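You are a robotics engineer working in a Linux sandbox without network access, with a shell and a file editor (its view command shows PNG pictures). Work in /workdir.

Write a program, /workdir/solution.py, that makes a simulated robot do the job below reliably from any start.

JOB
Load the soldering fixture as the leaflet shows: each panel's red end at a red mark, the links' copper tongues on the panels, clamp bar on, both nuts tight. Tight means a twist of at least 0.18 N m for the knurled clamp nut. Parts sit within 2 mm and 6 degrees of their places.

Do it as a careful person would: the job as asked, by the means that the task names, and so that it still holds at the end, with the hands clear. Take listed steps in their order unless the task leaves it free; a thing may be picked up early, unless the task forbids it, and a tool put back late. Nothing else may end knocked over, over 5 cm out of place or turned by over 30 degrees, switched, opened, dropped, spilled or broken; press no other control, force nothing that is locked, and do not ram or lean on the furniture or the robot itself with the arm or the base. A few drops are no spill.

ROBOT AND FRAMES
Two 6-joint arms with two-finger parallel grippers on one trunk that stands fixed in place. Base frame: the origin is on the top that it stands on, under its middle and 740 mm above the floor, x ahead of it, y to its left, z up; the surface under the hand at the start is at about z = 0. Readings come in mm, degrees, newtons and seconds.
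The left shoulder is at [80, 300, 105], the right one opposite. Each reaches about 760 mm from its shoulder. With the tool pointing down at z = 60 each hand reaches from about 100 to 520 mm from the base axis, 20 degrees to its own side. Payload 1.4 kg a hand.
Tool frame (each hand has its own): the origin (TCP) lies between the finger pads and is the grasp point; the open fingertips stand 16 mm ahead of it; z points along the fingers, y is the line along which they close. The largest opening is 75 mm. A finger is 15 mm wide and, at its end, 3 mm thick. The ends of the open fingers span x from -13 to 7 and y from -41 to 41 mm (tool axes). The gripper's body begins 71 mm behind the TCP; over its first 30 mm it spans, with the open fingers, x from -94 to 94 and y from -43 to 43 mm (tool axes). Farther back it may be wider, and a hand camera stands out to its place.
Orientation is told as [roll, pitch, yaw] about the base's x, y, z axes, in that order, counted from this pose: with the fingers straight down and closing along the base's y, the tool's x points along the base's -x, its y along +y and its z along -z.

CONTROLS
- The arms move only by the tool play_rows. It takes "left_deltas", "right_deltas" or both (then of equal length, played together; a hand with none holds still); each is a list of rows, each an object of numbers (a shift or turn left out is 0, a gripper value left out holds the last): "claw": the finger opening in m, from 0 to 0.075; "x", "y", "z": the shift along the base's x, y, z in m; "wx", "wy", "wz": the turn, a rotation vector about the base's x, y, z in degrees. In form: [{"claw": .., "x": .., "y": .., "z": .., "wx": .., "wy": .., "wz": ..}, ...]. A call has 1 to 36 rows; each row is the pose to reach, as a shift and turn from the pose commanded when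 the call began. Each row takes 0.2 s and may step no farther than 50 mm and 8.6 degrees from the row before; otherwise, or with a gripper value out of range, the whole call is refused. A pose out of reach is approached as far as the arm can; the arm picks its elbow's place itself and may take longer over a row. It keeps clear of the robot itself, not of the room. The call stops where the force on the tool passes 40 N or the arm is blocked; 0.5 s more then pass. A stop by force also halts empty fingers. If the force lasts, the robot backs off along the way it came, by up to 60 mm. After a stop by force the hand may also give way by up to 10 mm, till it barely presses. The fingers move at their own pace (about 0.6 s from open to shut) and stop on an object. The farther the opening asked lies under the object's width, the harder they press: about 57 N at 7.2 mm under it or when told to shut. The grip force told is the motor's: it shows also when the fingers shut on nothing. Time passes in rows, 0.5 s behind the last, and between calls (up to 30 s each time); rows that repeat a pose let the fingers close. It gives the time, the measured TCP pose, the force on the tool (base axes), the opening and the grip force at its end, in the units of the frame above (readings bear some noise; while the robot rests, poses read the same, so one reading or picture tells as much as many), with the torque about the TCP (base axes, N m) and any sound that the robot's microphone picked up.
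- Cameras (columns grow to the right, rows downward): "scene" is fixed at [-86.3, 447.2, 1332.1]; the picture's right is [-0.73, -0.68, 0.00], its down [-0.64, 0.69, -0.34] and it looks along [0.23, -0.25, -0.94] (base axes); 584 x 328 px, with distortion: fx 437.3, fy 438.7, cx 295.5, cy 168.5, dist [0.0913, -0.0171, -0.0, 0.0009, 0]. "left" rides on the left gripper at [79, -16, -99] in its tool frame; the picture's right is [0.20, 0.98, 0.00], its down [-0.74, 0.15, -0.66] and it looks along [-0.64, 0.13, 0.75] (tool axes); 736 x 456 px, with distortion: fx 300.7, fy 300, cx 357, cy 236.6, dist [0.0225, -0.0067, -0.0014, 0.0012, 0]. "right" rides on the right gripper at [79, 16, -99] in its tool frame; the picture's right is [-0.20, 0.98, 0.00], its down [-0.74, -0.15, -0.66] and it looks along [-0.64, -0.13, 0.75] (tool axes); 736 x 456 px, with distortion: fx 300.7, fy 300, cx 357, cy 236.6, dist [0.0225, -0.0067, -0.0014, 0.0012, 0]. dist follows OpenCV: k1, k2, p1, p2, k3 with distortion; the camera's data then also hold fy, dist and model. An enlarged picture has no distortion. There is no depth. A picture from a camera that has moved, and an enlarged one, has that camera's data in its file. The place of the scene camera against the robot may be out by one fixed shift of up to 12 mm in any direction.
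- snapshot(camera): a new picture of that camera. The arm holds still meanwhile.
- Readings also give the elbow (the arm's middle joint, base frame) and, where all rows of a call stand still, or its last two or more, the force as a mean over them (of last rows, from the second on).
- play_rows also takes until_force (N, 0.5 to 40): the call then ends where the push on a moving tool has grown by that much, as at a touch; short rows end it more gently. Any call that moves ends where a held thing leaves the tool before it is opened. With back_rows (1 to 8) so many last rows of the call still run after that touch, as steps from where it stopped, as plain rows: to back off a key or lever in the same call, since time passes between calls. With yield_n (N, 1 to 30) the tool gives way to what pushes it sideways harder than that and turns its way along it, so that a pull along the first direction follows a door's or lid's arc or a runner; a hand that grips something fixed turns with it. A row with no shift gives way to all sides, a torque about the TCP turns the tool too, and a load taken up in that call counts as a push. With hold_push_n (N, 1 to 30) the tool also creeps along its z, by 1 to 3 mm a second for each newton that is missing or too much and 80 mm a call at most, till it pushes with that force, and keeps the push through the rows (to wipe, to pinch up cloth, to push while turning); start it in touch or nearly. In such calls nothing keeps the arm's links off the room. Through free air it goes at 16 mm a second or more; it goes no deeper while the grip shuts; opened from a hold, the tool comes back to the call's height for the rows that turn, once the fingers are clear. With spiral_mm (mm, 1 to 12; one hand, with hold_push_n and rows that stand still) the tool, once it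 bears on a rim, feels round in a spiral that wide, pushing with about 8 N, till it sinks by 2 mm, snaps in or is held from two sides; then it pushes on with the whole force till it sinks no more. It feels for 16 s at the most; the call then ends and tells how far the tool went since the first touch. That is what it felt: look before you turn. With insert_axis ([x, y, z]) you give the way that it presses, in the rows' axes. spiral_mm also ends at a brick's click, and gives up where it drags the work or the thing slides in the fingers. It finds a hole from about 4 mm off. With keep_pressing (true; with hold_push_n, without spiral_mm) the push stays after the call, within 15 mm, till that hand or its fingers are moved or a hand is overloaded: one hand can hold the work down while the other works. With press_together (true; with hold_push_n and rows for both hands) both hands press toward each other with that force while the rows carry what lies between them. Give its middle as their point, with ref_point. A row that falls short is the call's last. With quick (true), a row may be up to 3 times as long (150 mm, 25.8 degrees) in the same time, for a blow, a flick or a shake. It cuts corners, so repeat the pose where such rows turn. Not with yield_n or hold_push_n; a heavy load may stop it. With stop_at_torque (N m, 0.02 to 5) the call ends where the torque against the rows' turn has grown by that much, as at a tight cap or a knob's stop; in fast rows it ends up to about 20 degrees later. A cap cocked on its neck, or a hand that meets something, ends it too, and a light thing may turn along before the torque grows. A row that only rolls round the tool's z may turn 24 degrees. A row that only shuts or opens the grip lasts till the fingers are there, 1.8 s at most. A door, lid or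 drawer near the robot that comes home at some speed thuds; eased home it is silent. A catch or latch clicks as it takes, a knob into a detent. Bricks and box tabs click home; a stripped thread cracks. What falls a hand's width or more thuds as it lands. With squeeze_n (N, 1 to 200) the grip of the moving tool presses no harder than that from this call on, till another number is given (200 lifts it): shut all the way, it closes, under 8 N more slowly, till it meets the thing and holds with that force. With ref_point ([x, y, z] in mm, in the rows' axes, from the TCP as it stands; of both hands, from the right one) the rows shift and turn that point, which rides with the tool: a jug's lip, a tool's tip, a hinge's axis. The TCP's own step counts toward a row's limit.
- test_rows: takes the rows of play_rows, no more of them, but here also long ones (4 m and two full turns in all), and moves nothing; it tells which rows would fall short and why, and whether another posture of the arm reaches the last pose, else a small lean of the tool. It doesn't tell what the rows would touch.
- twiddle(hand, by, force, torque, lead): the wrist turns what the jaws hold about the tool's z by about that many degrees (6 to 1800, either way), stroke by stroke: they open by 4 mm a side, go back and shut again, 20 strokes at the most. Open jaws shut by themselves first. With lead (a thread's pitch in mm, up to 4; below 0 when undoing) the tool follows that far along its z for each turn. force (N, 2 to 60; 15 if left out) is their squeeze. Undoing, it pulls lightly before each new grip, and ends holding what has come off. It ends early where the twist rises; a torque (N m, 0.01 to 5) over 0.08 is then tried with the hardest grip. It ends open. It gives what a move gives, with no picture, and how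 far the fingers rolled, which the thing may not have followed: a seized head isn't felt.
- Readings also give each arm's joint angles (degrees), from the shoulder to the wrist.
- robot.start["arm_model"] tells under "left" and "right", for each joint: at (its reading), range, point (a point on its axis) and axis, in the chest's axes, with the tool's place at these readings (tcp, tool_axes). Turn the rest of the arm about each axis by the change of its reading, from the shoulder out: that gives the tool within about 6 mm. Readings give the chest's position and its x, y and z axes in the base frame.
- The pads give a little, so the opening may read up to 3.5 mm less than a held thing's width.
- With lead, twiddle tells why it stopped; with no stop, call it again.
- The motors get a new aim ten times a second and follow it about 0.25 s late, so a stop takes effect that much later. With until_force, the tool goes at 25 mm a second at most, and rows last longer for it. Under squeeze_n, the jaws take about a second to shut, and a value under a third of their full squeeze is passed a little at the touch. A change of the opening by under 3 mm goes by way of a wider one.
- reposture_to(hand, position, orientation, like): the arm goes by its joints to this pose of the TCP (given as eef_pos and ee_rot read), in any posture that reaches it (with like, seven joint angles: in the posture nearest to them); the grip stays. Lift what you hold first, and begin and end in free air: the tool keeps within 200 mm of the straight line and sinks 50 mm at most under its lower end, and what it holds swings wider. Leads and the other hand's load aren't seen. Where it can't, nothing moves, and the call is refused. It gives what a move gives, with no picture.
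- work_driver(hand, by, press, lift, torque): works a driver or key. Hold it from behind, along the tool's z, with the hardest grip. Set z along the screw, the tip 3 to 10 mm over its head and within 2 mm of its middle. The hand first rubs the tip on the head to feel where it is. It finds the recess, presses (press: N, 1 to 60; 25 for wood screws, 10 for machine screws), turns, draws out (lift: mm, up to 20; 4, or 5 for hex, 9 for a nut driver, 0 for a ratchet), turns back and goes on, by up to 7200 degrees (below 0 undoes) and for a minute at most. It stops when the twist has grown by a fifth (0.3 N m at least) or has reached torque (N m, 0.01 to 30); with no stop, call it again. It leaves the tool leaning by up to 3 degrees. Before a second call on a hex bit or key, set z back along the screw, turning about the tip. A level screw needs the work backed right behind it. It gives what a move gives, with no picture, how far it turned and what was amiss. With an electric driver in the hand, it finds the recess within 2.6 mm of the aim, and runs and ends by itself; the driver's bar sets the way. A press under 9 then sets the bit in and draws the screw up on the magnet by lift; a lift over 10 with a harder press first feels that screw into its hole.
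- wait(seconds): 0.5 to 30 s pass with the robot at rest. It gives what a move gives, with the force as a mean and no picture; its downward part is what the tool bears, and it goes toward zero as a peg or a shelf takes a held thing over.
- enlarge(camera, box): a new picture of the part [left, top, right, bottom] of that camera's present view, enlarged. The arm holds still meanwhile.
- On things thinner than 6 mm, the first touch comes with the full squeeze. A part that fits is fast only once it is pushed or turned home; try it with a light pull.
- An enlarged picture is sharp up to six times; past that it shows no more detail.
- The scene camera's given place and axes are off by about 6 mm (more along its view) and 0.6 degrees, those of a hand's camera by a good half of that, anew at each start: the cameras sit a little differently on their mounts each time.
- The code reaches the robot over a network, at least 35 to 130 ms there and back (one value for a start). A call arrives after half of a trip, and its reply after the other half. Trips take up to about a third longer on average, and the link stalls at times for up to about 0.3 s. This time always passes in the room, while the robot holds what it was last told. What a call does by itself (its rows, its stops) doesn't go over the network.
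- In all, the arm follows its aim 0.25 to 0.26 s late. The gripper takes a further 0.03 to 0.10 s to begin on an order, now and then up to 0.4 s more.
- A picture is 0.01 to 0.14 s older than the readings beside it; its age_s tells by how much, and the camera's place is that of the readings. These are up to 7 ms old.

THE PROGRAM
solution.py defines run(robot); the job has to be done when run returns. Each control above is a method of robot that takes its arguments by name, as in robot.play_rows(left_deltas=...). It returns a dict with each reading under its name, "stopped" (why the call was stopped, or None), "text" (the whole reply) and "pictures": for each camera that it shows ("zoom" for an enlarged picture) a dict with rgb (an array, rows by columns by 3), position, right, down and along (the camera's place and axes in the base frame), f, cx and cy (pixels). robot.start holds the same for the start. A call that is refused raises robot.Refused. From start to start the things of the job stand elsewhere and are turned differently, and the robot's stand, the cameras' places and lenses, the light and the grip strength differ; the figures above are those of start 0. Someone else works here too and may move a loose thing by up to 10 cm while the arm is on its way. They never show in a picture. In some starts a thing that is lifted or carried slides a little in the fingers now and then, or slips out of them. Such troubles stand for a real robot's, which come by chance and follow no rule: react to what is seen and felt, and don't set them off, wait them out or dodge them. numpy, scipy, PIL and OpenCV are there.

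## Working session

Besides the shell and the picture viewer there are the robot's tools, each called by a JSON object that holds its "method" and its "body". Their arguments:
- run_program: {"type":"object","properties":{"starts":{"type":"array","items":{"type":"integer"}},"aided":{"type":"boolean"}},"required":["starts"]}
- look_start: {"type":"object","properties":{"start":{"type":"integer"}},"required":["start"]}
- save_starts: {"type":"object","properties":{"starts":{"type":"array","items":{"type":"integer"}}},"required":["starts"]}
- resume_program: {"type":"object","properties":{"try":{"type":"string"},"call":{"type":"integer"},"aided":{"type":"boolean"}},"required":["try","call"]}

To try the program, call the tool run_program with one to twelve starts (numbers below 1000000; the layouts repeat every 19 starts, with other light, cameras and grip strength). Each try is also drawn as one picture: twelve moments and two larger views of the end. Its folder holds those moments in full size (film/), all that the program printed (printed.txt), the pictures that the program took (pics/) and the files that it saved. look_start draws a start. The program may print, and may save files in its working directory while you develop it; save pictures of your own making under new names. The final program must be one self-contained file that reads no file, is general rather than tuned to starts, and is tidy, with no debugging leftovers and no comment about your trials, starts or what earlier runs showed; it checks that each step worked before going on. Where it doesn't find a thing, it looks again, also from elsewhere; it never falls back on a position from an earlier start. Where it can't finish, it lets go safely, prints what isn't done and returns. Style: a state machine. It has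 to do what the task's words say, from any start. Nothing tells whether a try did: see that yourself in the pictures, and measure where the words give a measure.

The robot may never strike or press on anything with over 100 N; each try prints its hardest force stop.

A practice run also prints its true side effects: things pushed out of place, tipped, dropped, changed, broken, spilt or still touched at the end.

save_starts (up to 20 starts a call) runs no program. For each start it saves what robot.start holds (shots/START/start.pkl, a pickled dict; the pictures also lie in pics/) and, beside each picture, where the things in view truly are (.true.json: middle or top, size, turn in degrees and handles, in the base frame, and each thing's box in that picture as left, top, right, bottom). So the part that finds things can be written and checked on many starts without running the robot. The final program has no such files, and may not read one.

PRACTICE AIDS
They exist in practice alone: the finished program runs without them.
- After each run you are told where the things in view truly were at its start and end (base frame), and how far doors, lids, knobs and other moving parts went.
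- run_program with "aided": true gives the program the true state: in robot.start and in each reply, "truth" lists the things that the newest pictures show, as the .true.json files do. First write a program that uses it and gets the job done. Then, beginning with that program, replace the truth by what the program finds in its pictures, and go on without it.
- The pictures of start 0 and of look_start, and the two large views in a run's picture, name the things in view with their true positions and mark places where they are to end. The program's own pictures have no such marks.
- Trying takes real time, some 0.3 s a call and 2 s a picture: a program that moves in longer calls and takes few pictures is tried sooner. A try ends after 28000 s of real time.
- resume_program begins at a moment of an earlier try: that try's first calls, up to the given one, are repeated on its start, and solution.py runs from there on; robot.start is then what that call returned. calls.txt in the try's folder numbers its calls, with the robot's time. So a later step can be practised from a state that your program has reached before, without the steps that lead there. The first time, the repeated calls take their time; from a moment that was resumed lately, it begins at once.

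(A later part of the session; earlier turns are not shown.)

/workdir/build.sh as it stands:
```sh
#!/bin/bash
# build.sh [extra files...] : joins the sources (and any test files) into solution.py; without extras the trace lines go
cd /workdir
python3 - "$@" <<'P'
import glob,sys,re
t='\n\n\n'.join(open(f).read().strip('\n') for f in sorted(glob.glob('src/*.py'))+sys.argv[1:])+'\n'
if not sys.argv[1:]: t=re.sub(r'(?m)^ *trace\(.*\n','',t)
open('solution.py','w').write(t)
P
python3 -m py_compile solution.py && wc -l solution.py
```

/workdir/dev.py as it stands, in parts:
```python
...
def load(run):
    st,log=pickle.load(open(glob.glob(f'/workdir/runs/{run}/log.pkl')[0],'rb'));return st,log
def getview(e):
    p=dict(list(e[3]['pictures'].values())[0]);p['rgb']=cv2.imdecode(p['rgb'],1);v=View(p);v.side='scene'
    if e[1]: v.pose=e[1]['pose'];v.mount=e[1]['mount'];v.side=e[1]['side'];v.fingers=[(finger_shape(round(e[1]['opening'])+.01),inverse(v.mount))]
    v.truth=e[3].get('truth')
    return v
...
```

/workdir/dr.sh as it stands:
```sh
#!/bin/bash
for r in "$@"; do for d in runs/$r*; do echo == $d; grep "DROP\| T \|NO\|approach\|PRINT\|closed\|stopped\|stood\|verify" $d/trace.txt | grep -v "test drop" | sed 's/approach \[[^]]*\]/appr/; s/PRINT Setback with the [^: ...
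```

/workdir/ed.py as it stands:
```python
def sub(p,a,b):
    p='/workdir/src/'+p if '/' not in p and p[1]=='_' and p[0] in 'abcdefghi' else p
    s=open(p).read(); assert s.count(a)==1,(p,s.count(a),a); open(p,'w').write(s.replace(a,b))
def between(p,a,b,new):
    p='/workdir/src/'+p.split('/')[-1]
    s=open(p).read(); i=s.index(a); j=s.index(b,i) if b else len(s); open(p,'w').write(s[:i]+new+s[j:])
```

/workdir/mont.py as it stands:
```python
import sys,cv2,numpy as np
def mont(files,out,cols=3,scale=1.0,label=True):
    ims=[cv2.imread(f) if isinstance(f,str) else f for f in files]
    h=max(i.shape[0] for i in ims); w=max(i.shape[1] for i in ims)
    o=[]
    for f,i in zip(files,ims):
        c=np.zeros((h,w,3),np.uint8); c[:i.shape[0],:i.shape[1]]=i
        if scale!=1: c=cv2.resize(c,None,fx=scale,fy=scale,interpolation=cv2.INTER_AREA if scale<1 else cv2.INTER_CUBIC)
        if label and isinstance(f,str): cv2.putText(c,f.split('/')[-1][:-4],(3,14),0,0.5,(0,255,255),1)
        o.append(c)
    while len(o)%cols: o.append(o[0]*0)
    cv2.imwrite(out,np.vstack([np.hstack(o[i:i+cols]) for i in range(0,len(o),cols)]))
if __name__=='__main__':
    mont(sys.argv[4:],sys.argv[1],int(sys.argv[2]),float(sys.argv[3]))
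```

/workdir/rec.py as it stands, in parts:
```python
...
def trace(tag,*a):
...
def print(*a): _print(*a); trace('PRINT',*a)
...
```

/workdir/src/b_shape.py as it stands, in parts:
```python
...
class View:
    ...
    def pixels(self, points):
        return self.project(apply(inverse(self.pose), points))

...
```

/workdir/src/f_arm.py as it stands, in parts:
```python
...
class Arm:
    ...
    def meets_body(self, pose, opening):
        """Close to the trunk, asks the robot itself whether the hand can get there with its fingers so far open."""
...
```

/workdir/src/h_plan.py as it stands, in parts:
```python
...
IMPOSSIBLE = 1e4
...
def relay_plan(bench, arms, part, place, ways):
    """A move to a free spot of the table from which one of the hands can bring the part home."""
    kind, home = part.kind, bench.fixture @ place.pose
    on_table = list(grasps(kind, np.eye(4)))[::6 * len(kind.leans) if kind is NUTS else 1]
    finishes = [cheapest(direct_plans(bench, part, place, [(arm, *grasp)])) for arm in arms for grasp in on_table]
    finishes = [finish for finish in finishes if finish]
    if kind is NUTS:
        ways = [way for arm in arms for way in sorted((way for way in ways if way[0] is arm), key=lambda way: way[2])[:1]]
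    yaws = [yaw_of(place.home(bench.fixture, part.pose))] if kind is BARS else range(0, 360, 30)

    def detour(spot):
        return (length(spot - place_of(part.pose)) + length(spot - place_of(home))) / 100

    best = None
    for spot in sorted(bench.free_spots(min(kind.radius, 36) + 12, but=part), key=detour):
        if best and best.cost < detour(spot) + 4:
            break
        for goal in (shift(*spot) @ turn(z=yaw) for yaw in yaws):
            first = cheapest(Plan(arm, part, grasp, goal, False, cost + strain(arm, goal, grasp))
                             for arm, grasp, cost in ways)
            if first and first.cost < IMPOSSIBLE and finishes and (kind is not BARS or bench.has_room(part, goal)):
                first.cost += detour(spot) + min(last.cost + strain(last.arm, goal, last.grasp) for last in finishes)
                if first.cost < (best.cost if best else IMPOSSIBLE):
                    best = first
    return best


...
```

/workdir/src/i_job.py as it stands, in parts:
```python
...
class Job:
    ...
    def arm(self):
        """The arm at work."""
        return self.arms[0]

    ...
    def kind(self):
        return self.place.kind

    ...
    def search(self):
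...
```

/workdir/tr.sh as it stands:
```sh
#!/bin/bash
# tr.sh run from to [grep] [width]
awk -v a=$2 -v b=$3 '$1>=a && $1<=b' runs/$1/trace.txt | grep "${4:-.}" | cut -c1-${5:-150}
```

View /workdir/view/m.png

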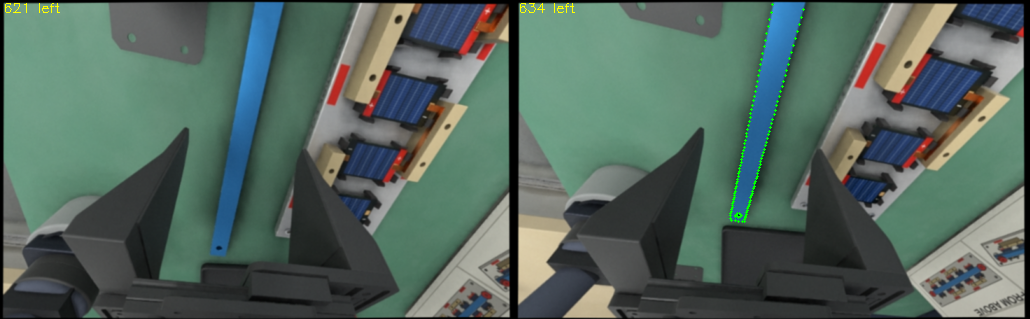

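```bash
cd /workdir && echo 81; ./tr.sh 060_start81 305 410 "rocked\|pregrasp\|plan\|approach" 125;  ./tr.sh 060_start81 900 1046 "rocked\|pregrasp\|plan\|approach\|seen link" 125; echo 100;  ./tr.sh 060_start100 340 682 "rocked\|pregrasp\|approach" 110
```

```text
81
314 plan link between panels 4 and 5 right (168.2 -342.9 5.4 y-166.6 t0.5)->(222.3 -176.3 12.0 y-90.1 t0.0) lean28 True c21
320 approach [-3.4 0.7 4. ] right (164.8 -342.2 9.3 y-166.0 t2.3)->(222.3 -176.3 12.0 y-90.1 t0.0) lean28 True c21
322 pregrasp v321 (165.1 -342.0 7.1 y-166.1 t0.9) sh0.97 n89 m81 d[-0.2 -0.1 -2.2 2. -0.1 -0.1]
338 rocked [ 7.5 10.4 10.8 8.7 9.7 12.7] [ 3.9 3.9 16.7] [ 0.5 -1.3 1. ]
344 pregrasp v343 (186.8 -346.7 6.9 y-166.6 t5.6) sh0.94 n125 m106 d[ 0.8 -5.8 -0.2 -5.4 -1.9 -0.6]
348 reach ["right hand out of reach, approached as far as the arm can: row 1 (row 1: the arm would meet the robot's body; sho
353 rocked [ 4.9 10.2 9.9 11. ] [ 0.9 8.2 12.5] [ 2.6 -5. 1.7]
358 pregrasp v357 (185.3 -341.7 7.4 y-168.3 t7.7) sh0.93 n121 m101 d[ 0.3 -5.2 0. -2.2 0.3 -1.6]
360 reach ["right hand out of reach, approached as far as the arm can: row 1 (row 1: the arm would meet the robot's body; sho
367 rocked [3.4 3.4 7.2 7.1 8.6 8.5] [ 1.3 4.5 14.1] [ 2.4 -8.3 1.7]
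373 pregrasp v372 (183.0 -339.4 7.8 y-168.8 t9.4) sh0.95 n121 m106 d[ 1.8 -2.8 -0. -1.6 -0.1 -0.5]
375 reach ["right hand out of reach, approached as far as the arm can: row 1 (row 1: the arm would meet the robot's body; sho
376 reach ["right hand out of reach, approached as far as the arm can: row 1 (row 1: the arm would meet the robot's body; sho
377 reach ["right hand out of reach, approached as far as the arm can: row 1 (row 1: the arm would meet the robot's body; sho
384 rocked [3.2 2.6 4.1 6. 5.4 8.3] [-2.3 5.8 11.6] [ 4.2 -7. 1.3]
390 pregrasp v389 (181.7 -341.6 8.0 y-168.4 t11.4) sh0.94 n118 m104 d[ 1.7 1.8 0.5 -2. -0.1 0.3]
392 reach ["right hand out of reach, approached as far as the arm can: row 1 (row 1: the arm would meet the robot's body; sho
393 reach ["right hand out of reach, approached as far as the arm can: row 1 (row 1: the arm would meet the robot's body; sho
394 reach ["right hand out of reach, approached as far as the arm can: row 1 (row 1: the arm would meet the robot's body; sho
401 rocked [0.7 3.5 5.1 7.4 6.7 6.9] [-1.5 7.6 9.5] [ 4.8 -7. 1.5]
407 pregrasp v406 (179.9 -342.0 8.0 y-168.7 t11.3) sh0.92 n117 m97 d[ 1.8 0. -0.1 0. 1.1 -0.2]
409 reach ["right hand out of reach, approached as far as the arm can: row 1 (row 1: the arm would meet the robot's body; sho
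410 reach ["right hand out of reach, approached as far as the arm can: row 1 (row 1: the arm would meet the robot's body; sho
900 reach ["right hand out of reach, approached as far as the arm can: row 1 (row 1: the arm would meet the robot's body; sho
907 rocked [0.9 2. 4.5 9.6 5.8 5.7] [-1.7 5.4 10.8] [ 5. -5.5 1.4]
913 pregrasp v912 (180.1 -343.9 8.6 y-167.3 t10.0) sh0.92 n117 m97 d[-0.1 -1.4 -0.2 -0.1 0.2 0.7]
915 reach ["right hand out of reach, approached as far as the arm can: row 1 (row 1: the arm would meet the robot's body; sho
916 reach ["right hand out of reach, approached as far as the arm can: row 1 (row 1: the arm would meet the robot's body; sho
917 reach ["right hand out of reach, approached as far as the arm can: row 1 (row 1: the arm would meet the robot's body; sho
924 rocked [1.1 2.2 3.2 6.2 6.1 8.2] [-5. 6.4 9.4] [ 4.8 -5.7 1.5]
930 pregrasp v929 (181.1 -344.1 8.5 y-167.3 t10.1) sh0.94 n119 m103 d[-0.9 0.4 -0. -0.1 -0.2 -0.1]
932 reach ["right hand out of reach, approached as far as the arm can: row 1 (row 1: the arm would meet the robot's body; sho
933 reach ["right hand out of reach, approached as far as the arm can: row 1 (row 1: the arm would meet the robot's body; sho
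934 reach ["right hand out of reach, approached as far as the arm can: row 1 (row 1: the arm would meet the robot's body; sho
941 rocked [ 1.1 5.3 7.7 10.1 7.1 3.9] [ 0.3 -0.3 10.3] [ 4.9 -4.9 1.5]
947 pregrasp v946 (179.7 -339.5 10.3 y-175.4 t12.8) sh0.61 n73 m-31 d[ 0.4 -5. 1. -1.7 -4.1 -8.4]
948 reach ["right hand out of reach, approached as far as the arm can: row 2 (row 2: the arm would meet the robot's body; sho
949 reach ["right hand out of reach, approached as far as the arm can: row 1 (row 1: the arm would meet the robot's body; sho
950 reach ["right hand out of reach, approached as far as the arm can: row 1 (row 1: the arm would meet the robot's body; sho
951 reach ["right hand out of reach, approached as far as the arm can: row 1 (row 1: the arm would meet the robot's body; sho
958 rocked [0.7 1.2 1.5 1.5 1.3 2.4] [-0.6 1. 13.2] [ 4.2 -1.7 -3.4]
964 pregrasp v963 (173.3 -340.7 8.7 y-173.6 t11.6) sh0.12 n10 m-142 d[ 6.3 1. -2.1 -0. 4.7 2.3]
968   seen link v967 (172.1 -347.2 9.7 y-160.8 t11.1) sh0.74 n79 m19
986 plan link between panels 4 and 5 right (179.7 -339.5 10.3 y-175.4 t12.8)->(222.3 -176.3 12.0 y-90.1 t0.0) lean14 True c30
988   seen link v987 (172.9 -347.6 9.1 y-160.2 t8.2) sh0.78 n84 m29
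995 approach [-6.8 -8. -1.2] right (172.9 -347.6 9.1 y-160.2 t8.2)->(222.3 -176.3 12.0 y-90.1 t0.0) lean0 True c11
998 pregrasp v997 (174.6 -347.4 6.1 y-159.6 t7.4) sh0.75 n94 m29 d[-1.9 0.8 -2.7 1.9 -1. 0.5]
1013 rocked [2.7 3.3 2.7 3.3 3. 3. ] [ 6.2 -0.8 17.6] [0.1 0.2 1.9]
1019 pregrasp v1018 (177.0 -357.6 9.4 y-159.3 t8.7) sh0.92 n127 m101 d[ 6.7 -0.7 2.6 4. -3.3 -0.1]
1030 rocked [1.8 2.8 2.6 2.4 2.8 2.2] [ 3.2 -2. 15.6] [ 2.9 -0. 1. ]
1036 pregrasp v1035 (174.0 -360.5 10.0 y-156.7 t9.1) sh0.94 n121 m103 d[ 3.9 1.7 0. 0. -0.4 2.6]
1041 pregrasp v1040 (174.5 -359.6 10.5 y-157.6 t9.2) sh0.99 n125 m123 d[-0.8 -0.7 0.6 -0.3 -0. -0.9]
100
351 approach [-3.7 0.2 4.3] right (162.6 -341.8 9.8 y-166.8 t2.6)->(222.0 -176.4 12.0 y-90.2 t0.0) lean28 True
353 pregrasp v352 (162.7 -341.3 7.7 y-166.8 t1.3) sh0.93 n86 m73 d[-0.2 -0.4 -2.2 1.4 -0.2 -0. ]
370 rocked [7.4 7.9 8.6 9.8 9.8 9.8] [ 7.4 3.8 17. ] [ 0.9 -1.7 0.6]
376 pregrasp v375 (182.0 -344.1 7.2 y-168.7 t7.0) sh0.92 n119 m90 d[ 5.6 -7.7 -0.6 -5.9 -1.6 -1.9]
378 reach ["right hand out of reach, approached as far as the arm can: row 1 (row 1: the arm would meet the ro
379 reach ["right hand out of reach, approached as far as the arm can: row 1 (row 1: the arm would meet the ro
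380 reach ["right hand out of reach, approached as far as the arm can: row 1 (row 1: the arm would meet the ro
383 rocked [ 8.8 11.6] [-2.1 6.6 10.4] [ 6.4 -5.8 0.9]
387 pregrasp v386 (182.2 -341.5 7.6 y-169.3 t9.2) sh0.90 n114 m89 d[-0.7 -2.5 0.1 -2.2 -0.2 -0.6]
389 reach ["right hand out of reach, approached as far as the arm can: row 1 (row 1: the arm would meet the ro
390 reach ["right hand out of reach, approached as far as the arm can: row 1 (row 1: the arm would meet the ro
391 reach ["right hand out of reach, approached as far as the arm can: row 1 (row 1: the arm would meet the ro
398 rocked [1.5 3.4 9.2 5.9 6.1 7.1] [-0.9 5.7 12.6] [ 7.2 -7. 0.1]
404 pregrasp v403 (180.6 -336.4 8.3 y-169.4 t12.7) sh0.94 n116 m98 d[ 0.6 -5.3 -0.2 -3.5 -0.3 -0.1]
406 reach ["right hand out of reach, approached as far as the arm can: row 1 (row 1: the arm would meet the ro
407 reach ["right hand out of reach, approached as far as the arm can: row 1 (row 1: the arm would meet the ro
408 reach ["right hand out of reach, approached as far as the arm can: row 1 (row 1: the arm would meet the ro
415 rocked [1.2 4.5 8.6 7.7 6.7 7.8] [-2.5 6.5 10.6] [ 5.7 -4.7 1.2]
421 pregrasp v420 (178.9 -339.5 8.1 y-168.5 t13.8) sh0.93 n112 m93 d[ 2.3 2.7 0.3 -1.2 1.5 1.1]
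423 reach ["right hand out of reach, approached as far as the arm can: row 1 (row 1: the arm would meet the ro
424 reach ["right hand out of reach, approached as far as the arm can: row 1 (row 1: the arm would meet the ro
425 reach ["right hand out of reach, approached as far as the arm can: row 1 (row 1: the arm would meet the ro
432 rocked [1.5 4.1 5.3 8.4 5.8 6. ] [-3. 5.5 9. ] [ 7. -5.1 0.2]
438 pregrasp v437 (179.2 -344.1 8.3 y-168.7 t13.8) sh0.93 n114 m95 d[ 0.6 4.4 1.3 0. 0.3 -0.2]
440 reach ["right hand out of reach, approached as far as the arm can: row 1 (row 1: the arm would meet the ro
441 reach ["right hand out of reach, approached as far as the arm can: row 1 (row 1: the arm would meet the ro
442 reach ["right hand out of reach, approached as far as the arm can: row 1 (row 1: the arm would meet the ro
483 approach [ 0.9 0.5 -1.2] right (179.5 -343.0 9.3 y-168.7 t16.5)->(222.0 -176.4 12.0 y-90.2 t0.0) lean0 Tru
485 pregrasp v484 (180.1 -343.2 7.3 y-168.9 t14.0) sh0.99 n93 m88 d[-0.6 0.9 -1.8 2.5 0.4 -0.2]
500 rocked [ 0.6 5.2 7.4 11. ] [ 2.5 4.3 18.7] [ 0.1 -1.5 1.3]
505 pregrasp v504 (185.6 -352.7 7.5 y-169.2 t3.6) sh0.89 n116 m86 d[ 1.4 -2.7 -0.5 10.6 -0.8 -0.4]
506 reach ["right hand out of reach, approached as far as the arm can: row 2 (row 2: the arm would meet the ro
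513 rocked [4.4 6.7 7. 8.8 8.9 8.6] [ 3.3 2.1 14.3] [ 1.8 -1.1 0.5]
519 pregrasp v518 (182.0 -350.4 8.6 y-169.7 t7.5) sh0.91 n117 m91 d[ 3.1 -3. 0.9 -4. -0.1 -0.5]
521 reach ["right hand out of reach, approached as far as the arm can: row 1 (row 1: the arm would meet the ro
526 rocked [ 1.3 5.5 8.6 11.4] [-2.2 8.3 11.2] [ 4.9 -4.8 1. ]
531 pregrasp v530 (181.3 -347.1 9.5 y-170.0 t9.2) sh0.93 n114 m95 d[ 0.1 -3.4 0.5 -1.6 -0.3 -0.3]
533 reach ["right hand out of reach, approached as far as the arm can: row 1 (row 1: the arm would meet the ro
539 rocked [ 1.8 6. 8.7 7.9 11.1] [-0.9 8.1 13.8] [ 3.8 -5.6 1.1]
545 pregrasp v544 (179.9 -348.4 8.7 y-171.1 t9.5) sh0.94 n118 m102 d[ 1.5 1.1 -0.7 -0.4 0.2 -1.1]
547 reach ["right hand out of reach, approached as far as the arm can: row 1 (row 1: the arm would meet the ro
548 reach ["right hand out of reach, approached as far as the arm can: row 1 (row 1: the arm would meet the ro
549 reach ["right hand out of reach, approached as far as the arm can: row 1 (row 1: the arm would meet the ro
556 rocked [ 0.5 1.9 4.9 10.1 6.9 5.4] [-1. 6.2 9.8] [ 5.9 -5.5 0.9]
562 pregrasp v561 (180.3 -343.9 9.4 y-171.1 t10.8) sh0.95 n116 m103 d[-1.1 -4.4 0. -1.3 0.1 0.1]
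564 reach ["right hand out of reach, approached as far as the arm can: row 1 (row 1: the arm would meet the ro
598 approach [ 0.7 0.7 -0.6] right (180.4 -342.8 10.6 y-171.3 t14.3)->(222.0 -176.4 12.0 y-90.2 t0.0) lean14 T
600 pregrasp v599 (180.7 -342.6 9.4 y-171.2 t12.3) sh0.99 n90 m86 d[-0.4 0.2 -1.2 2. 0. 0. ]
616 rocked [ 3.3 6.2 7.3 10.2 7.9 7.1] [ 4.9 2.5 15.9] [ 0.4 -2.1 0.8]
622 pregrasp v621 (189.3 -350.2 9.2 y-173.1 t5.5) sh0.91 n113 m89 d[ 1.6 -1.9 -0.6 7.2 3.5 -1.6]
633 rocked [9.1 8.9 9. 9.2 0.6 3.6] [-0.7 -0.7 13.8] [ 2.1 -2.5 1.5]
639 pregrasp v638 (188.3 -350.4 9.9 y-175.5 t8.0) sh0.98 n96 m89 d[ 1. 0. 0.7 4.8 -9.9 -2.7]
649 rocked [2.1 2.7 3.2 2.7 2.6 2.6] [ 5.4 -0.8 17.1] [ 0.7 -0.2 1. ]
655 pregrasp v654 (187.0 -352.3 9.2 y-171.9 t8.0) sh0.83 n100 m56 d[ 1.3 1.9 -0.8 0.9 0. 3.6]
665 rocked [2.1 1.5 2.4 2.9 2.5 2.4] [ 0.4 -0.8 14.8] [ 2.7 -0.7 0.4]
671 pregrasp v670 (185.4 -354.8 9.6 y-169.5 t8.3) sh0.90 n114 m87 d[ 2. 2.2 0.1 0. -0.3 2.4]
674 pregrasp v673 (185.2 -353.6 10.2 y-169.0 t8.6) sh0.98 n90 m86 d[ 0.1 -1.2 0.6 0.1 -0.3 0.5]
```

```bash
cd /workdir && grep -H "stopped" runs/*/trace.txt | grep -v "force\|test drop" | cut -c1-190 | head -20; for s in 66 73; do grep -c rocked runs/059_start$s/trace.txt; done; ls runs | wc -l; du -sh runs; df -h . | tail -1
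```

```text
runs/016_start0/trace.txt:323   stopped twiddle the grip shut on nothing
runs/016_start0/trace.txt:325   stopped twiddle the jaws are shut, and hold nothing
runs/016_start0/trace.txt:327   stopped twiddle the jaws are shut, and hold nothing
runs/016_start0/trace.txt:329   stopped twiddle the jaws are shut, and hold nothing
runs/017_start0/trace.txt:380   stopped play_rows stopped in row 20 (left hand): the torque grew by the amount asked; the commanded pose is now the measured one
runs/017_start0/trace.txt:380 turned [ -0.3 -2. 20.3 -0.3 -1.3 -84. ] [-1.2 1.2 -0.9] [0.01, -0.03, -0.12] 26.60 stopped in row 20 (left hand): the torque grew by the amount asked; the comma
runs/018_start0/trace.txt:314   stopped play_rows stopped in row 3 (left hand): the torque grew by the amount asked; the commanded pose is now the measured one
runs/018_start0/trace.txt:315 turned 0.20 39.20 [ 0.1 0. -0.6] [-0.04, -0.2, -0.04] 26.40 stopped in row 3 ( [([262.0, 218.0, 43.0], -40.0, 0)]
runs/018_start0/trace.txt:316   stopped play_rows stopped in row 8 (left hand): the torque grew by the amount asked; the commanded pose is now the measured one
runs/018_start0/trace.txt:317 turned 0.30 31.20 [0.4 1. 1. ] [-0.09, -0.02, -0.04] 26.30 stopped in row 8 ( [([262.0, 218.0, 43.0], -45.0, 0)]
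runs/018_start0/trace.txt:318   stopped play_rows stopped in row 8 (left hand): the torque grew by the amount asked; the commanded pose is now the measured one
runs/018_start0/trace.txt:319 turned 0.40 24.10 [ 1.1 -0.3 -0.3] [-0.09, -0.06, -0.05] 26.30 stopped in row 8 ( [([262.0, 218.0, 43.0], -49.0, 0)]
runs/018_start0/trace.txt:320   stopped play_rows stopped in row 15 (left hand): the torque grew by the amount asked; the commanded pose is now the measured one
runs/018_start0/trace.txt:321 turned 0.60 8.30 [ 0.9 -0.3 0.6] [-0.07, 0.13, -0.08] 26.40 stopped in row 15 [([262.0, 218.0, 43.0], -63.0, 0)]
runs/022_start0/trace.txt:769   stopped play_rows stopped in row 11 (right hand): the held thing left the tool; the commanded pose is now the measured one
runs/022_start0/trace.txt:773   stopped play_rows stopped in row 10 (right hand): the held thing left the tool; the commanded pose is now the measured one
runs/022_start0/trace.txt:777   stopped play_rows stopped in row 11 (right hand): the held thing left the tool; the commanded pose is now the measured one
runs/022_start0/trace.txt:782   stopped play_rows stopped in row 10 (right hand): the held thing left the tool; the commanded pose is now the measured one
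runs/022_start0/trace.txt:786   stopped play_rows stopped in row 10 (right hand): the held thing left the tool; the commanded pose is now the measured one
runs/022_start0/trace.txt:790   stopped play_rows stopped in row 8 (right hand): the held thing left the tool; the commanded pose is now the measured one
11
9
118
12G	runs
/dev/vda        252G   14G   69G  17% /
```

```bash
cd /workdir && grep -H "left the tool\|left the fingers\|SOUND" runs/0[3-6]*/trace.txt | grep -v "force\|test drop\|05[4-8]_" | sed 's/; the commanded pose is now the measured one//' | cut -c1-170 | head -30; python3 - <<'E'
# big slips in the fingers at the first 'held' look after a carry
import glob,re
import numpy as np
for d in sorted(glob.glob('/workdir/runs/05[39]*')+glob.glob('/workdir/runs/06*')):
    L=open(d+'/trace.txt').read().splitlines(); name='';out=[]
    for l in L:
        m=re.match(r'\d+ plan (\w+)',l)
        if m: name=m[1]
        m=re.match(r'(\d+) held .*d\[(.*)\]',l)
        if m:
            v=np.array(m[2].split(),float)
            if abs(v[:3]).max()>5 or abs(v[3:]).max()>5: out.append('%s %s %s'%(m[1],name,v.round().astype(int)))
    if out: print(d[14:],'; '.join(out))
E
```

```text
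runs/038_start19/trace.txt:354   stopped play_rows stopped in row 7 (right hand): the held thing left the tool
runs/038_start19/trace.txt:354 PRINT Setback with the link between panels 4 and 5: the right arm was stopped in row 7 (right hand): the held thing left the tool.
runs/052_start25/trace.txt:634   stopped play_rows stopped in row 1 (left hand): the held thing left the tool
runs/052_start25/trace.txt:634 PRINT Setback with the clamp bar: the right arm was stopped in row 1 (left hand): the held thing left the tool.
runs/053_start39/trace.txt:710   stopped play_rows stopped in row 1 (right hand): the held thing left the tool
runs/053_start39/trace.txt:710 PRINT Setback with the clamp bar: the right arm was stopped in row 1 (right hand): the held thing left the tool.
runs/053_start39/trace.txt:727   stopped play_rows stopped in row 5 (right hand): the held thing left the tool
runs/053_start39/trace.txt:727 PRINT Setback with the clamp bar: the right arm was stopped in row 5 (right hand): the held thing left the tool.
runs/053_start39/trace.txt:754   stopped play_rows stopped in row 5 (right hand): the held thing left the tool
runs/053_start39/trace.txt:754 PRINT Setback with the clamp bar: the right arm was stopped in row 5 (right hand): the held thing left the tool.
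```

```bash
cd /workdir && ./tr.sh 038_start19 345 360 "." 150 | grep -v "fixture\|calib" | head -20; echo; ./tr.sh 052_start25 622 640 "." 150 | grep -v "fixture\|calib" | head -20;  python3 - <<'E'
import glob,re
import numpy as np
for d in sorted(glob.glob('/workdir/runs/05[39]*')+glob.glob('/workdir/runs/06*')):
    L=open(d+'/trace.txt').read().splitlines(); name='';out=[];first=False
    for l in L:
        m=re.match(r'\d+ plan (\w+)',l)
        if m: name=m[1]
        if 'STATE CARRY' in l: first=True
        m=re.match(r'(\d+) held .*d\[(.*)\]',l)
        if m:
            v=np.array(m[2].split(),float)
            if abs(v[2])>3.2 and first or not first and abs(v[2])>1.8 and name!='clamp': out.append('%s %s%s %s'%(m[1],name,'*'*first,v.round(1)[[0,2,4]]))
            first=False
    if out: print(d[14:],'; '.join(out)[:300])
E
```

```text
346 approach [-0.5 0.8 0.9] right (132.8 -190.4 2.0 y-69.7 t1.9)->(180.0 -260.0 0.0 y150.0 t0.0) lean28 False c34
346 STATE GRASP
349 pregrasp v348 (133.2 -190.6 3.0 y-69.6 t1.3) sh0.99 n117 m115 d[0.3 0.2 1.1 0.6 0.1 0.1]
351 at grasp [-0.1 1. 1.4 0.5 0. -0.3] [-0.2 1. 0.1]
352 closed 11.40 [-0.7 1.4 1.1 0.1 0.1 -0.2] [-0.6 0. 0.3] 36.40
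352 STATE CARRY
354   stopped play_rows stopped in row 7 (right hand): the held thing left the tool; the commanded pose is now the measured one
354 PRINT Setback with the link between panels 4 and 5: the right arm was stopped in row 7 (right hand): the held thing left the tool; the commanded p
354 STATE RECOVER
358   seen link v357 (135.6 -157.1 1.9 y41.5 t2.7) sh0.96 n94 m85
358   seen nut v357 (368.4 -177.4 5.3 y-0.7 t1.6) sh1.00 n44 m44
358 STATE CHOOSE

624   inspect panel 1 v623 (262.0 324.4 20.1 y-179.9 t0.2) sh0.90 n92 m72 d[-0.2 0.2 0.1 -0.1 -0. -0.1]
624   inspect panel 3 v623 (262.2 208.3 20.2 y180.0 t0.2) sh0.98 n105 m101 d[-0.1 0.3 0.2 0.1 -0. -0.2]
624   inspect panel 5 v623 (262.1 92.4 20.1 y-179.8 t0.0) sh0.92 n65 m53 d[0.4 0.2 0.1 0. 0.1 0.1]
624   inspect panel 2 v623 (261.7 266.1 20.1 y0.0 t0.1) sh1.00 n116 m115 d[-0.3 -0.5 0.1 0.1 -0.2 -0.2]
624   inspect panel 4 v623 (262.2 150.3 20.2 y0.0 t0.1) sh0.97 n99 m93 d[-0.1 -0.3 0.2 -0.1 -0.1 -0.2]
624   inspect link between panels 1 and 2 v623 (301.7 295.9 12.2 y90.3 t0.2) sh0.80 n101 m51 d[ 0.2 -0.2 0.3 0. 0.1 0.1]
624   inspect link between panels 3 and 4 v623 (302.0 179.9 12.1 y90.1 t0.2) sh0.89 n76 m58 d[ 0.2 -0.2 0.1 0.1 0.1 -0.1]
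624   inspect link between panels 2 and 3 v623 (222.4 237.8 12.2 y-89.8 t0.3) sh0.96 n71 m65 d[-0.4 0.1 0.1 0.3 -0.2 0. ]
624   inspect link between panels 4 and 5 v623 (222.2 121.5 11.9 y-89.8 t0.3) sh0.96 n72 m65 d[-0.1 -0.4 -0.2 0.4 -0.1 -0. ]
624 unchecked []
624 STATE CHOOSE
624 plan clamp bar left (381.0 158.8 -1.2 y84.7 t0.0)->(262.2 207.8 23.0 y90.0 t0.0) lean0 True c2
624 STATE APPROACH
626   seen clamp bar v625 (378.8 155.4 0.7 y84.7 t0.2) sh1.00 n169 m168
626 approach [-2.2 -3.5 1.9] left (378.8 155.4 0.7 y84.7 t0.2)->(262.2 207.8 23.0 y90.0 t0.0) lean0 True c1
626 STATE GRASP
628 pregrasp v627 (378.5 155.4 -0.2 y84.8 t0.3) sh1.00 n107 m107 d[ 0. 0.3 -0.9 -0. -0.1 0.1]
630 at grasp [-0.3 0.3 -0.7 0.1 0.1 -0. ] [ 0.6 -1.4 1.7]
631 closed 19.40 [ 0.6 0.4 -0.3 -0. -0.2 -0. ] [-1.6 0.9 0.6] 51.30
631 STATE CARRY
053_start41 213 panel* [ 1.   3.4 -0.3]
053_start61 436 nut* [ 0.5 -4.6 -0.8]
059_start67 132 panel* [-1.8  5.   0.2]
059_start68 422 link* [-0.8 -3.7  1.1]
059_start71 97 panel* [-1.5  3.3  0.3]; 148 panel* [-0.7  3.5 -0.1]
059_start74 138 panel* [-0.4  3.9  0. ]
060_start100 92 panel* [ 1.9  3.6 -0.3]
060_start78 67 panel* [0.6 3.3 0.5]
060_start79 257 link* [ 1.7 -3.4 -1. ]
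060_start83 150 panel* [-0.9 -3.3 -1.5]
```

```bash
cd /workdir && grep -H "not where it was" runs/0[3-6]*/trace.txt | grep -v "05[4-8]_" | sed 's/trace.txt//; s/PRINT Setback with the//; s/: the part is not where it was.//' | awk -F: '{a[$1]=a[$1] " |" $2} END{for(k in a) print k, substr(a[k],1,150)}' | sort; python3 - <<'E'
import glob,re
import numpy as np
for d in sorted(glob.glob('/workdir/runs/0[3-6]*')):
    try: L=open(d+'/trace.txt').read().splitlines()
    except: continue
    if re.search('05[4-8]_',d): continue
    name='';out=[]
    for l in L:
        m=re.match(r'\d+ plan (\w+)',l)
        if m: name=m[1]
        m=re.match(r'(\d+) approach \[(.*?)\]',l)
        if m:
            v=np.array(m[2].split(),float)
            if np.hypot(*v[:2])>18: out.append('%s %s %s'%(m[1],name,v.round()))
    if out: print(d[14:],'; '.join(out)[:200])
E
```

```text
runs/038_start19/  |778  link between panels 4 and 5
runs/038_start21/  |44  panel 1 |232  panel 4
runs/039_start23/  |232  link between panels 3 and 4 |464  link between panels 4 and 5 |479  link between panels 4 and 5 |494  link between panels 4 and 5 |509  link be
runs/039_start25/  |285  link between panels 1 and 2 |405  link between panels 3 and 4
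runs/039_start26/  |516  clamp bar |525  clamp bar |534  clamp bar |541  clamp bar |548  clamp bar |555  clamp bar |562  clamp bar
runs/052_start25/  |646  clamp bar |653  clamp bar
runs/052_start42/  |150  link between panels 1 and 2 |164  link between panels 1 and 2 |452  nut beside panel 1
runs/052_start44/  |428  link between panels 1 and 2
runs/053_start39/  |733  clamp bar
runs/053_start41/  |265  link between panels 1 and 2
runs/053_start49/  |290  link between panels 3 and 4 |322  link between panels 3 and 4 |452  link between panels 3 and 4
runs/053_start61/  |159  link between panels 1 and 2 |408  nut beside panel 1 |414  nut beside panel 1
runs/059_start73/  |227  link between panels 3 and 4
runs/060_start82/  |622  clamp bar
038_start20 500 clamp [-10. 189.   0.]
039_start25 572 clamp [-21.  10.   2.]
042_start25 39  [ 2. 23.  3.]
044_start29 507 clamp [-23. 253.   9.]
047_start25 588 clamp [ 28.  25. -14.]; 626 clamp [ 0. 24.  3.]
049_start28 26  [  1. -62.   3.]
050_start28 26  [  1. -62.   3.]; 58  [ 1. 24.  1.]; 71  [ 2. 21.  1.]; 84  [-20.  -3.   1.]
052_start25 660 clamp [ -9. -20.  -1.]
053_start39 718 clamp [  2. -43.   1.]
059_start67 450 clamp [-78.  35.   2.]
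059_start68 65 panel [  2. -22.   6.]; 107 panel [ 0. 18.  1.]
060_start81 1217 nut [16. 17.  1.]
```

```bash
cd /workdir && python3 - <<'E'
from ed import *
sub('src/h_plan.py','''                if first.cost < (best.cost if best else IMPOSSIBLE):
                    best = first
''','''                if first.cost < (best.cost if best else IMPOSSIBLE):
                    best = best if first.arm.meets_body(goal @ first.grasp, kind.opening) else first
''')
E
./build.sh cfg_drop.py rec.py
```

```text
2241 solution.py
```

{"method": "resume_program", "body": {"try": "053_start59", "call": 551, "aided": true}}

```text
start 59: the program ran to its end; ended at 986 s after 346 calls; force stops 0; side effects: none; picture: runs/061_start59/film.png
truly, at the start (base frame, mm): red-tipped solar panel middle [136.0, 186.0, 17.0], turned -103.0 degrees; red-tipped solar panel middle [115.0, 97.0, 17.0], turned 77.0 degrees; red-tipped solar panel middle [198.0, 172.0, 17.0], turned 77.0 degrees; red-tipped solar panel middle [177.0, 82.0, 17.0], turned -103.0 degrees; red-tipped solar panel middle [250.0, 113.0, 17.0], turned -103.0 degrees; tab link middle [178.0, -498.0, 15.0], turned -141.0 degrees; tab link middle [140.0, -581.0, 15.0], turned -112.0 degrees; tab link middle [269.0, -498.0, 15.0], turned -117.0 degrees; tab link middle [213.0, -587.0, 15.0], turned 82.0 degrees; clamp bar middle [359.0, -120.0, 6.0], turned -88.0 degrees; knurled clamp nut middle [455.0, -442.0, 8.0], turned -168.0 degrees; knurled clamp nut middle [260.0, -652.0, 12.0], turned -76.0 degrees; leaflet middle [559.0, -170.0, 133.0], turned -82.0 degrees; panel rest middle [188.0, 127.0, 8.0], turned -103.0 degrees; black parts tray middle [213.0, -554.0, 5.0], turned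 -112.0 degrees
truly, at the end (base frame, mm): red-tipped solar panel middle [262.0, -132.0, 22.0], turned 180.0 degrees; red-tipped solar panel middle [262.0, -306.0, 22.0], turned 0.0 degrees; red-tipped solar panel middle [262.0, -190.0, 22.0], turned 0.0 degrees; red-tipped solar panel middle [262.0, -248.0, 22.0], turned 180.0 degrees; red-tipped solar panel middle [262.0, -74.0, 22.0], turned 0.0 degrees; tab link middle [227.0, -161.0, 23.0], turned 90.0 degrees; tab link middle [228.0, -277.0, 23.0], turned 90.0 degrees; tab link middle [296.0, -103.0, 23.0], turned -90.0 degrees; tab link middle [297.0, -219.0, 23.0], turned -90.0 degrees; clamp bar middle [263.0, -190.0, 29.0], turned -90.0 degrees; knurled clamp nut middle [392.0, 63.0, 14.0], turned 59.0 degrees; knurled clamp nut middle [358.0, 143.0, 14.0], turned 20.0 degrees; black parts tray middle [213.0, -554.0, 5.0], turned -112.0 degrees; panel rest middle [188.0, 126.0, 8.0], turned -103.0 degrees; leaflet middle [559.0, -170.0, 133.0], turned -82.0 degrees
Setback with the nut beside panel 1: test drop.
Setback with the nut beside panel 1: the part is not where it was.
Setback with the nut beside panel 1: the part is not where it was.
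Setback with the nut beside panel 1: test drop.
Setback with the nut beside panel 1: test drop.
Setback with the nut beside panel 1: test drop.
Setback with the nut beside panel 1: test drop.
Setback with the nut beside panel 1: test drop.
Setback with the nut beside panel 1: the part is not where it was.
Setback with the nut beside panel 1: the part lies otherwise than it seemed to.
Setback with the nut beside panel 1: the part is not where it was.
Setback with the nut beside panel 1: the part is not where it was.
Setback with the nut beside panel 1: the part is not where it was.
Setback with the nut beside panel 1: the part is not where it was.
Setback with the nut beside panel 1: the part is not where it was.
Setback with the nut beside panel 1: the part is not where it was.
Setback with the nut beside panel 1: the part is not where it was.
real s 685 cpu 47 calls 897
```

{"method": "resume_program", "body": {"try": "053_start64", "call": 339, "aided": true}}

```text
start 64: the program ran to its end; ended at 706 s after 266 calls; force stops 0; side effects: none; picture: runs/062_start64/film.png
truly, at the start (base frame, mm): red-tipped solar panel middle [187.0, 237.0, 17.0], turned -78.0 degrees; red-tipped solar panel middle [206.0, 147.0, 17.0], turned 102.0 degrees; red-tipped solar panel middle [250.0, 250.0, 17.0], turned 102.0 degrees; red-tipped solar panel middle [269.0, 160.0, 17.0], turned -78.0 degrees; red-tipped solar panel middle [322.0, 218.0, 17.0], turned -78.0 degrees; tab link middle [228.0, -411.0, 15.0], turned -65.0 degrees; tab link middle [153.0, -540.0, 11.0], turned -34.0 degrees; tab link middle [293.0, -316.0, 15.0], turned 137.0 degrees; tab link middle [290.0, -454.0, 15.0], turned -88.0 degrees; clamp bar middle [368.0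, -95.0, 6.0], turned -89.0 degrees; knurled clamp nut middle [451.0, -470.0, 8.0], turned 179.0 degrees; knurled clamp nut middle [334.0, -471.0, 12.0], turned -103.0 degrees; black parts tray middle [291.0, -401.0, 5.0], turned -88.0 degrees; panel rest middle [259.0, 205.0, 8.0], turned -78.0 degrees
truly, at the end (base frame, mm): red-tipped solar panel middle [262.0, -90.0, 22.0], turned 0.0 degrees; red-tipped solar panel middle [262.0, -206.0, 22.0], turned 0.0 degrees; red-tipped solar panel middle [262.0, -32.0, 22.0], turned 180.0 degrees; red-tipped solar panel middle [262.0, -148.0, 22.0], turned -180.0 degrees; red-tipped solar panel middle [262.0, 26.0, 22.0], turned -1.0 degrees; tab link middle [228.0, -61.0, 23.0], turned 90.0 degrees; tab link middle [228.0, -177.0, 23.0], turned 91.0 degrees; tab link middle [297.0, -3.0, 23.0], turned -89.0 degrees; tab link middle [297.0, -119.0, 23.0], turned -89.0 degrees; clamp bar middle [316.0, -97.0, 35.0], turned 105.0 degrees; knurled clamp nut middle [451.0, -470.0, 8.0], turned 179.0 degrees; knurled clamp nut middle [334.0, -471.0, 12.0], turned -103.0 degrees; black parts tray middle [291.0, -401.0, 5.0], turned -88.0 degrees; panel rest middle [259.0, 205.0, 8.0], turned -78.0 degrees
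Setback with the clamp bar: test drop.
Setback with the clamp bar: test drop.
Setback with the clamp bar: the fingers did not close on the part.
Setback with the clamp bar: test drop.
Setback with the clamp bar: test drop.
Setback with the clamp bar: test drop.
Setback with the clamp bar: test drop.
Setback with the clamp bar: the part is not where it was.
Setback with the clamp bar: the part is not where it was.
Setback with the clamp bar: the part is not where it was.
Setback with the clamp bar: the part is not where it was.
Setback with the clamp bar: the part is not where it was.
Setback with the clamp bar: the part is not where it was.
Setback with the clamp bar: the part is not where it was.
Setback with the clamp bar: the part is not where it was.
Setback with the clamp bar: the part is not where it was.
A clamp bar was not found.
real s 479 cpu 26 calls 605
```

```bash
cd /workdir && W=125 ./dr.sh 061 062
```

```text
== runs/061_start59
560 DROP (306 29 83 y0 t180)
560     T | p nut 333 84 8 y-1 t180
567 appr right (334 84 17 y-149 t176)->(391 65 17 y-53 t108) lean146 False c30
567     T | p nut 333 84 8 y-1 t180
573 closed 26
580 stood [ 1 0 4 -0 -0 0] [-0 5 4]
588     T | p nut 392 63 14 y59 t90
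588 SETBACK the part is not where it was.
598     T | panel 262 -306 22 y0 t0 | p nut 392 63 14 y59 t90
598 SETBACK the part is not where it was.
636 NOT FOUND [392, 63, 14]
640 appr right (259 -654 6 y1 t3)->(262 -32 35 y89 t0) lean0 True c5
640     T | p nut 392 63 14 y59 t90
645 closed 26 [ 0 -0 1 -0 0 0] [-1. 1 0] 28
652 DROP (265 15 83 y0 t180)
652     T | p nut 392 63 14 y59 t90 | p nut 255 25 14 y-23 t0
690 appr left (257 25 4 y-0 t1)->(262 -32 35 y-60 t0) lean0 True c6
690     T | panel 262 -306 22 y0 t0 | p nut 392 63 14 y59 t90 | p nut 255 25 14 y-23 t0
694 closed 26 [-1 -0 1 -0 0 -0] [ 0 -1 -0] 29
700 DROP (220 23 83 y90 t180)
700     T | panel 262 -306 22 y0 t0 | p nut 392 63 14 y59 t90 | p nut 217 34 14 y177 t0
713 appr left (218 34 4 y1 t0)->(262 -32 35 y-60 t0) lean0 True c6
713     T | panel 262 -306 22 y0 t0 | p nut 392 63 14 y59 t90 | p nut 217 34 14 y177 t0
717 closed 26 [ 0 -0 1 -0 0 -0] [ 0 -0 0] 29
722 DROP (182 -54 83 y-90 t180)
722     T | panel 262 -306 22 y0 t0 | p nut 187 -56 8 y-139 t0
743 appr left (182 -59 -1 y-3 t18)->(262 -32 35 y104 t0) lean0 True c12
743     T | panel 262 -306 22 y0 t0 | p nut 187 -56 8 y-139 t0
750 closed 26 [-1. -0. 1 -0 0 -0. ] [ 1 -4 1] 28
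755 DROP (271 42 83 y0 t180)
755     T | panel 262 -306 22 y0 t0 | p nut 392 63 14 y59 t90 | p nut 319 54 8 y-94 t180
762 appr left (321 54 -3 y2 t1)->(262 -32 35 y-60 t0) lean0 True c6
762     T | panel 262 -306 22 y0 t0 | p nut 392 63 14 y59 t90 | p nut 319 54 8 y-94 t180
768 closed 26 [ 0 -1. -1 -0 -0 0] [ 1 -1 2] 28
774 DROP (287 148 83 y180 t180)
774     T | panel 262 -306 22 y0 t0 | p nut 392 63 14 y59 t90 | p nut 294 142 12 y-126 t159
780     T | panel 262 -306 22 y0 t0 | p nut 392 63 14 y59 t90 | p nut 294 142 12 y-126 t159
780 SETBACK the part is not where it was.
790 appr left (294 140 19 y-50 t178)->(360 149 16 y170 t104) lean141 False c30
790     T | panel 262 -306 22 y0 t0 | p nut 392 63 14 y59 t90 | p nut 294 142 12 y-126 t159
796 closed 27
804 stood [ 0 -0 0 -0. 0 0] [-0 0 3]
812 appr None
812     T | p nut 392 63 14 y59 t90 | p nut 358 143 14 y20 t90
812 SETBACK the part lies otherwise than it seemed to.
819     T | panel 262 -306 22 y0 t0 | p nut 392 63 14 y59 t90 | p nut 358 143 14 y20 t90
819 SETBACK the part is not where it was.
830     T | panel 262 -306 22 y0 t0 | p nut 392 63 14 y59 t90 | p nut 358 143 14 y20 t90
830 SETBACK the part is not where it was.
850     T | panel 262 -306 22 y0 t0 | p nut 392 63 14 y59 t90 | p nut 358 143 14 y20 t90
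850 SETBACK the part is not where it was.
861     T | panel 262 -306 22 y0 t0 | p nut 392 63 14 y59 t90 | p nut 358 143 14 y20 t90
861 SETBACK the part is not where it was.
872     T | panel 262 -306 22 y0 t0 | p nut 392 63 14 y59 t90 | p nut 358 143 14 y20 t90
872 SETBACK the part is not where it was.
883     T | panel 262 -306 22 y0 t0 | p nut 392 63 14 y59 t90 | p nut 358 143 14 y20 t90
883 SETBACK the part is not where it was.
894     T | panel 262 -306 22 y0 t0 | p nut 392 63 14 y59 t90 | p nut 358 143 14 y20 t90
894 SETBACK the part is not where it was.
897 PRINT real s 685 cpu 47 calls 897
== runs/062_start64
347 DROP (336 -64 81 y90 t180)
347     T | p bar 331 -39 26 y-153 t8
358 appr right (303 -54 22 y26 t1)->(264 -89 23 y90 t0) lean0 True c47
358     T | p bar 331 -39 26 y-153 t8
364 closed 19 [-1 -2 -7 -1 0 -0] [-0 -1 12] 55
370 DROP (281 56 81 y0 t180)
370     T | p bar 273 97 32 y-73 t24
377 appr right (281 81 23 y106 t1)->(264 -89 23 y90 t0) lean14 True c47
377     T | p bar 273 97 32 y-73 t24
383 closed 0 [ 13 5 -17. 1 -2 0] [-3 -4 21] 42
383 SETBACK the fingers did not close on the part.
392 appr left (270 90 23 y106 t5)->(264 -89 23 y90 t0) lean14 True c9
392     T | p bar 269 96 30 y-74 t20
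399 closed 21 [ 0 -0 0 0 -0 0. ] [-1 0 0] 56
405 DROP (286 77 81 y-90 t180)
405     T | p bar 310 69 19 y-71 t4
413 appr right (312 68 17 y108 t0)->(264 -89 23 y90 t0) lean0 True c8
413     T | p bar 310 69 19 y-71 t4
420 closed 19 [-1 0 0 -0 0 0] [-0 1. 0] 56
425 DROP (254 51 81 y0 t180)
425     T | p bar 267 37 30 y-137 t0
432 appr right (270 35 24 y42 t0)->(264 -89 23 y90 t0) lean0 True c3
432     T | p bar 267 37 30 y-137 t0
438 closed 19 [ 0 0. -1 -0 0 0] [0 0 1] 56
444 DROP (300 -187 81 y76 t180)
444     T | p bar 271 -194 32 y-75 t3
453 appr right (270 -184 26 y104 t1)->(264 -89 23 y90 t0) lean0 True c4
453     T | p bar 271 -194 32 y-75 t3
459 closed 19 [ 0 -0 2. 0. -0 -0. ] [-0 0 0] 55
465 DROP (319 -109 81 y0 t180)
465     T | p bar 316 -97 35 y105 t38
474     T | p bar 316 -97 35 y105 t38
474 SETBACK the part is not where it was.
487     T | p bar 316 -97 35 y105 t38
487 SETBACK the part is not where it was.
494 NOT FOUND [316, -97, 35]
496     T | p bar 316 -97 35 y105 t38
496 SETBACK the part is not where it was.
506     T | p bar 316 -97 35 y105 t38
506 SETBACK the part is not where it was.
517     T | p bar 316 -97 35 y105 t38
517 SETBACK the part is not where it was.
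528     T | p bar 316 -97 35 y105 t38
528 SETBACK the part is not where it was.
540     T | p bar 316 -97 35 y105 t38
540 SETBACK the part is not where it was.
552     T | p bar 316 -97 35 y105 t38
552 SETBACK the part is not where it was.
570     T | p bar 316 -97 35 y105 t38
570 SETBACK the part is not where it was.
605 PRINT A clamp bar was not found.
605 PRINT real s 479 cpu 26 calls 605
```

```bash
cd /workdir && ./tr.sh 061_start59 580 600 "seen\|plan" 140;  ./tr.sh 061_start59 804 835 "seen\|plan" 140; python3 - <<'E'
from dev import *
st,log=load('061_start59');ims=[]
for n,p in ((587,(392,63,14)),(597,(392,63,14)),(810,(358,143,14)),(818,(358,143,14)),(829,(358,143,14)),(760,(319,54,8))):
    k=n-551
    while not log[k][3]['pictures']: k-=1
    v=getview(log[k]);c=v.pixels(np.array(p,float)).astype(int)
    im=cv2.resize(np.clip(v.rgb[max(c[1]-55,0):c[1]+55,c[0]-55:c[0]+55,::-1],0,255).astype(np.uint8),(220,220),interpolation=cv2.INTER_CUBIC);cv2.putText(im,str(k),(3,12),0,.45,(0,255,255));ims.append(im)
cv2.imwrite('view/m.png',np.hstack(ims))
E
```

```text
582 plan nut beside panel 1 left (391.7 65.1 17.6 y-53.2 t108.9)->(364.8 168.4 17.6 y-141.7 t108.9) lean109 False c30
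594   seen nut v42 (392.3 63.9 4.5 y-2.2 t15.5) sh0.78 n40 m16
594 plan nut beside panel 1 right (392.3 63.9 4.5 y-2.2 t15.5)->(262.8 -32.7 35.0 y119.9 t0.0) lean0 True c28
806 plan nut beside panel 1 right (360.1 149.9 16.7 y170.2 t104.5)->(354.8 140.0 3.3 y-99.2 t30.5) lean68 False c30
811   seen nut v259 (357.5 151.6 18.6 y-169.3 t92.0) sh0.95 n53 m42
815   seen nut v263 (356.8 151.8 17.8 y-167.4 t90.4) sh1.00 n56 m56
815 plan nut beside panel 1 left (356.8 151.8 17.8 y-167.4 t90.4)->(345.1 108.9 13.8 y143.0 t90.4) lean90 False c30
819   seen nut v267 (385.3 66.6 11.7 y56.8 t92.5) sh1.00 n38 m38
822   seen nut v270 (385.9 66.7 11.6 y57.5 t92.2) sh1.00 n38 m38
824   seen nut v272 (394.8 62.9 2.1 y0.1 t6.6) sh0.87 n40 m27
828   seen nut v276 (356.6 151.8 12.0 y18.8 t87.5) sh1.00 n37 m37
828 plan nut beside panel 1 left (356.6 151.8 12.0 y18.8 t87.5)->(345.1 208.9 13.5 y-30.1 t87.5) lean88 False c30
830   seen nut v278 (385.8 65.9 11.4 y58.5 t92.4) sh1.00 n36 m36
833   seen nut v281 (386.3 66.5 11.2 y56.4 t92.6) sh1.00 n38 m37
835   seen nut v283 (396.0 62.3 1.5 y-0.2 t7.0) sh0.85 n40 m25
```

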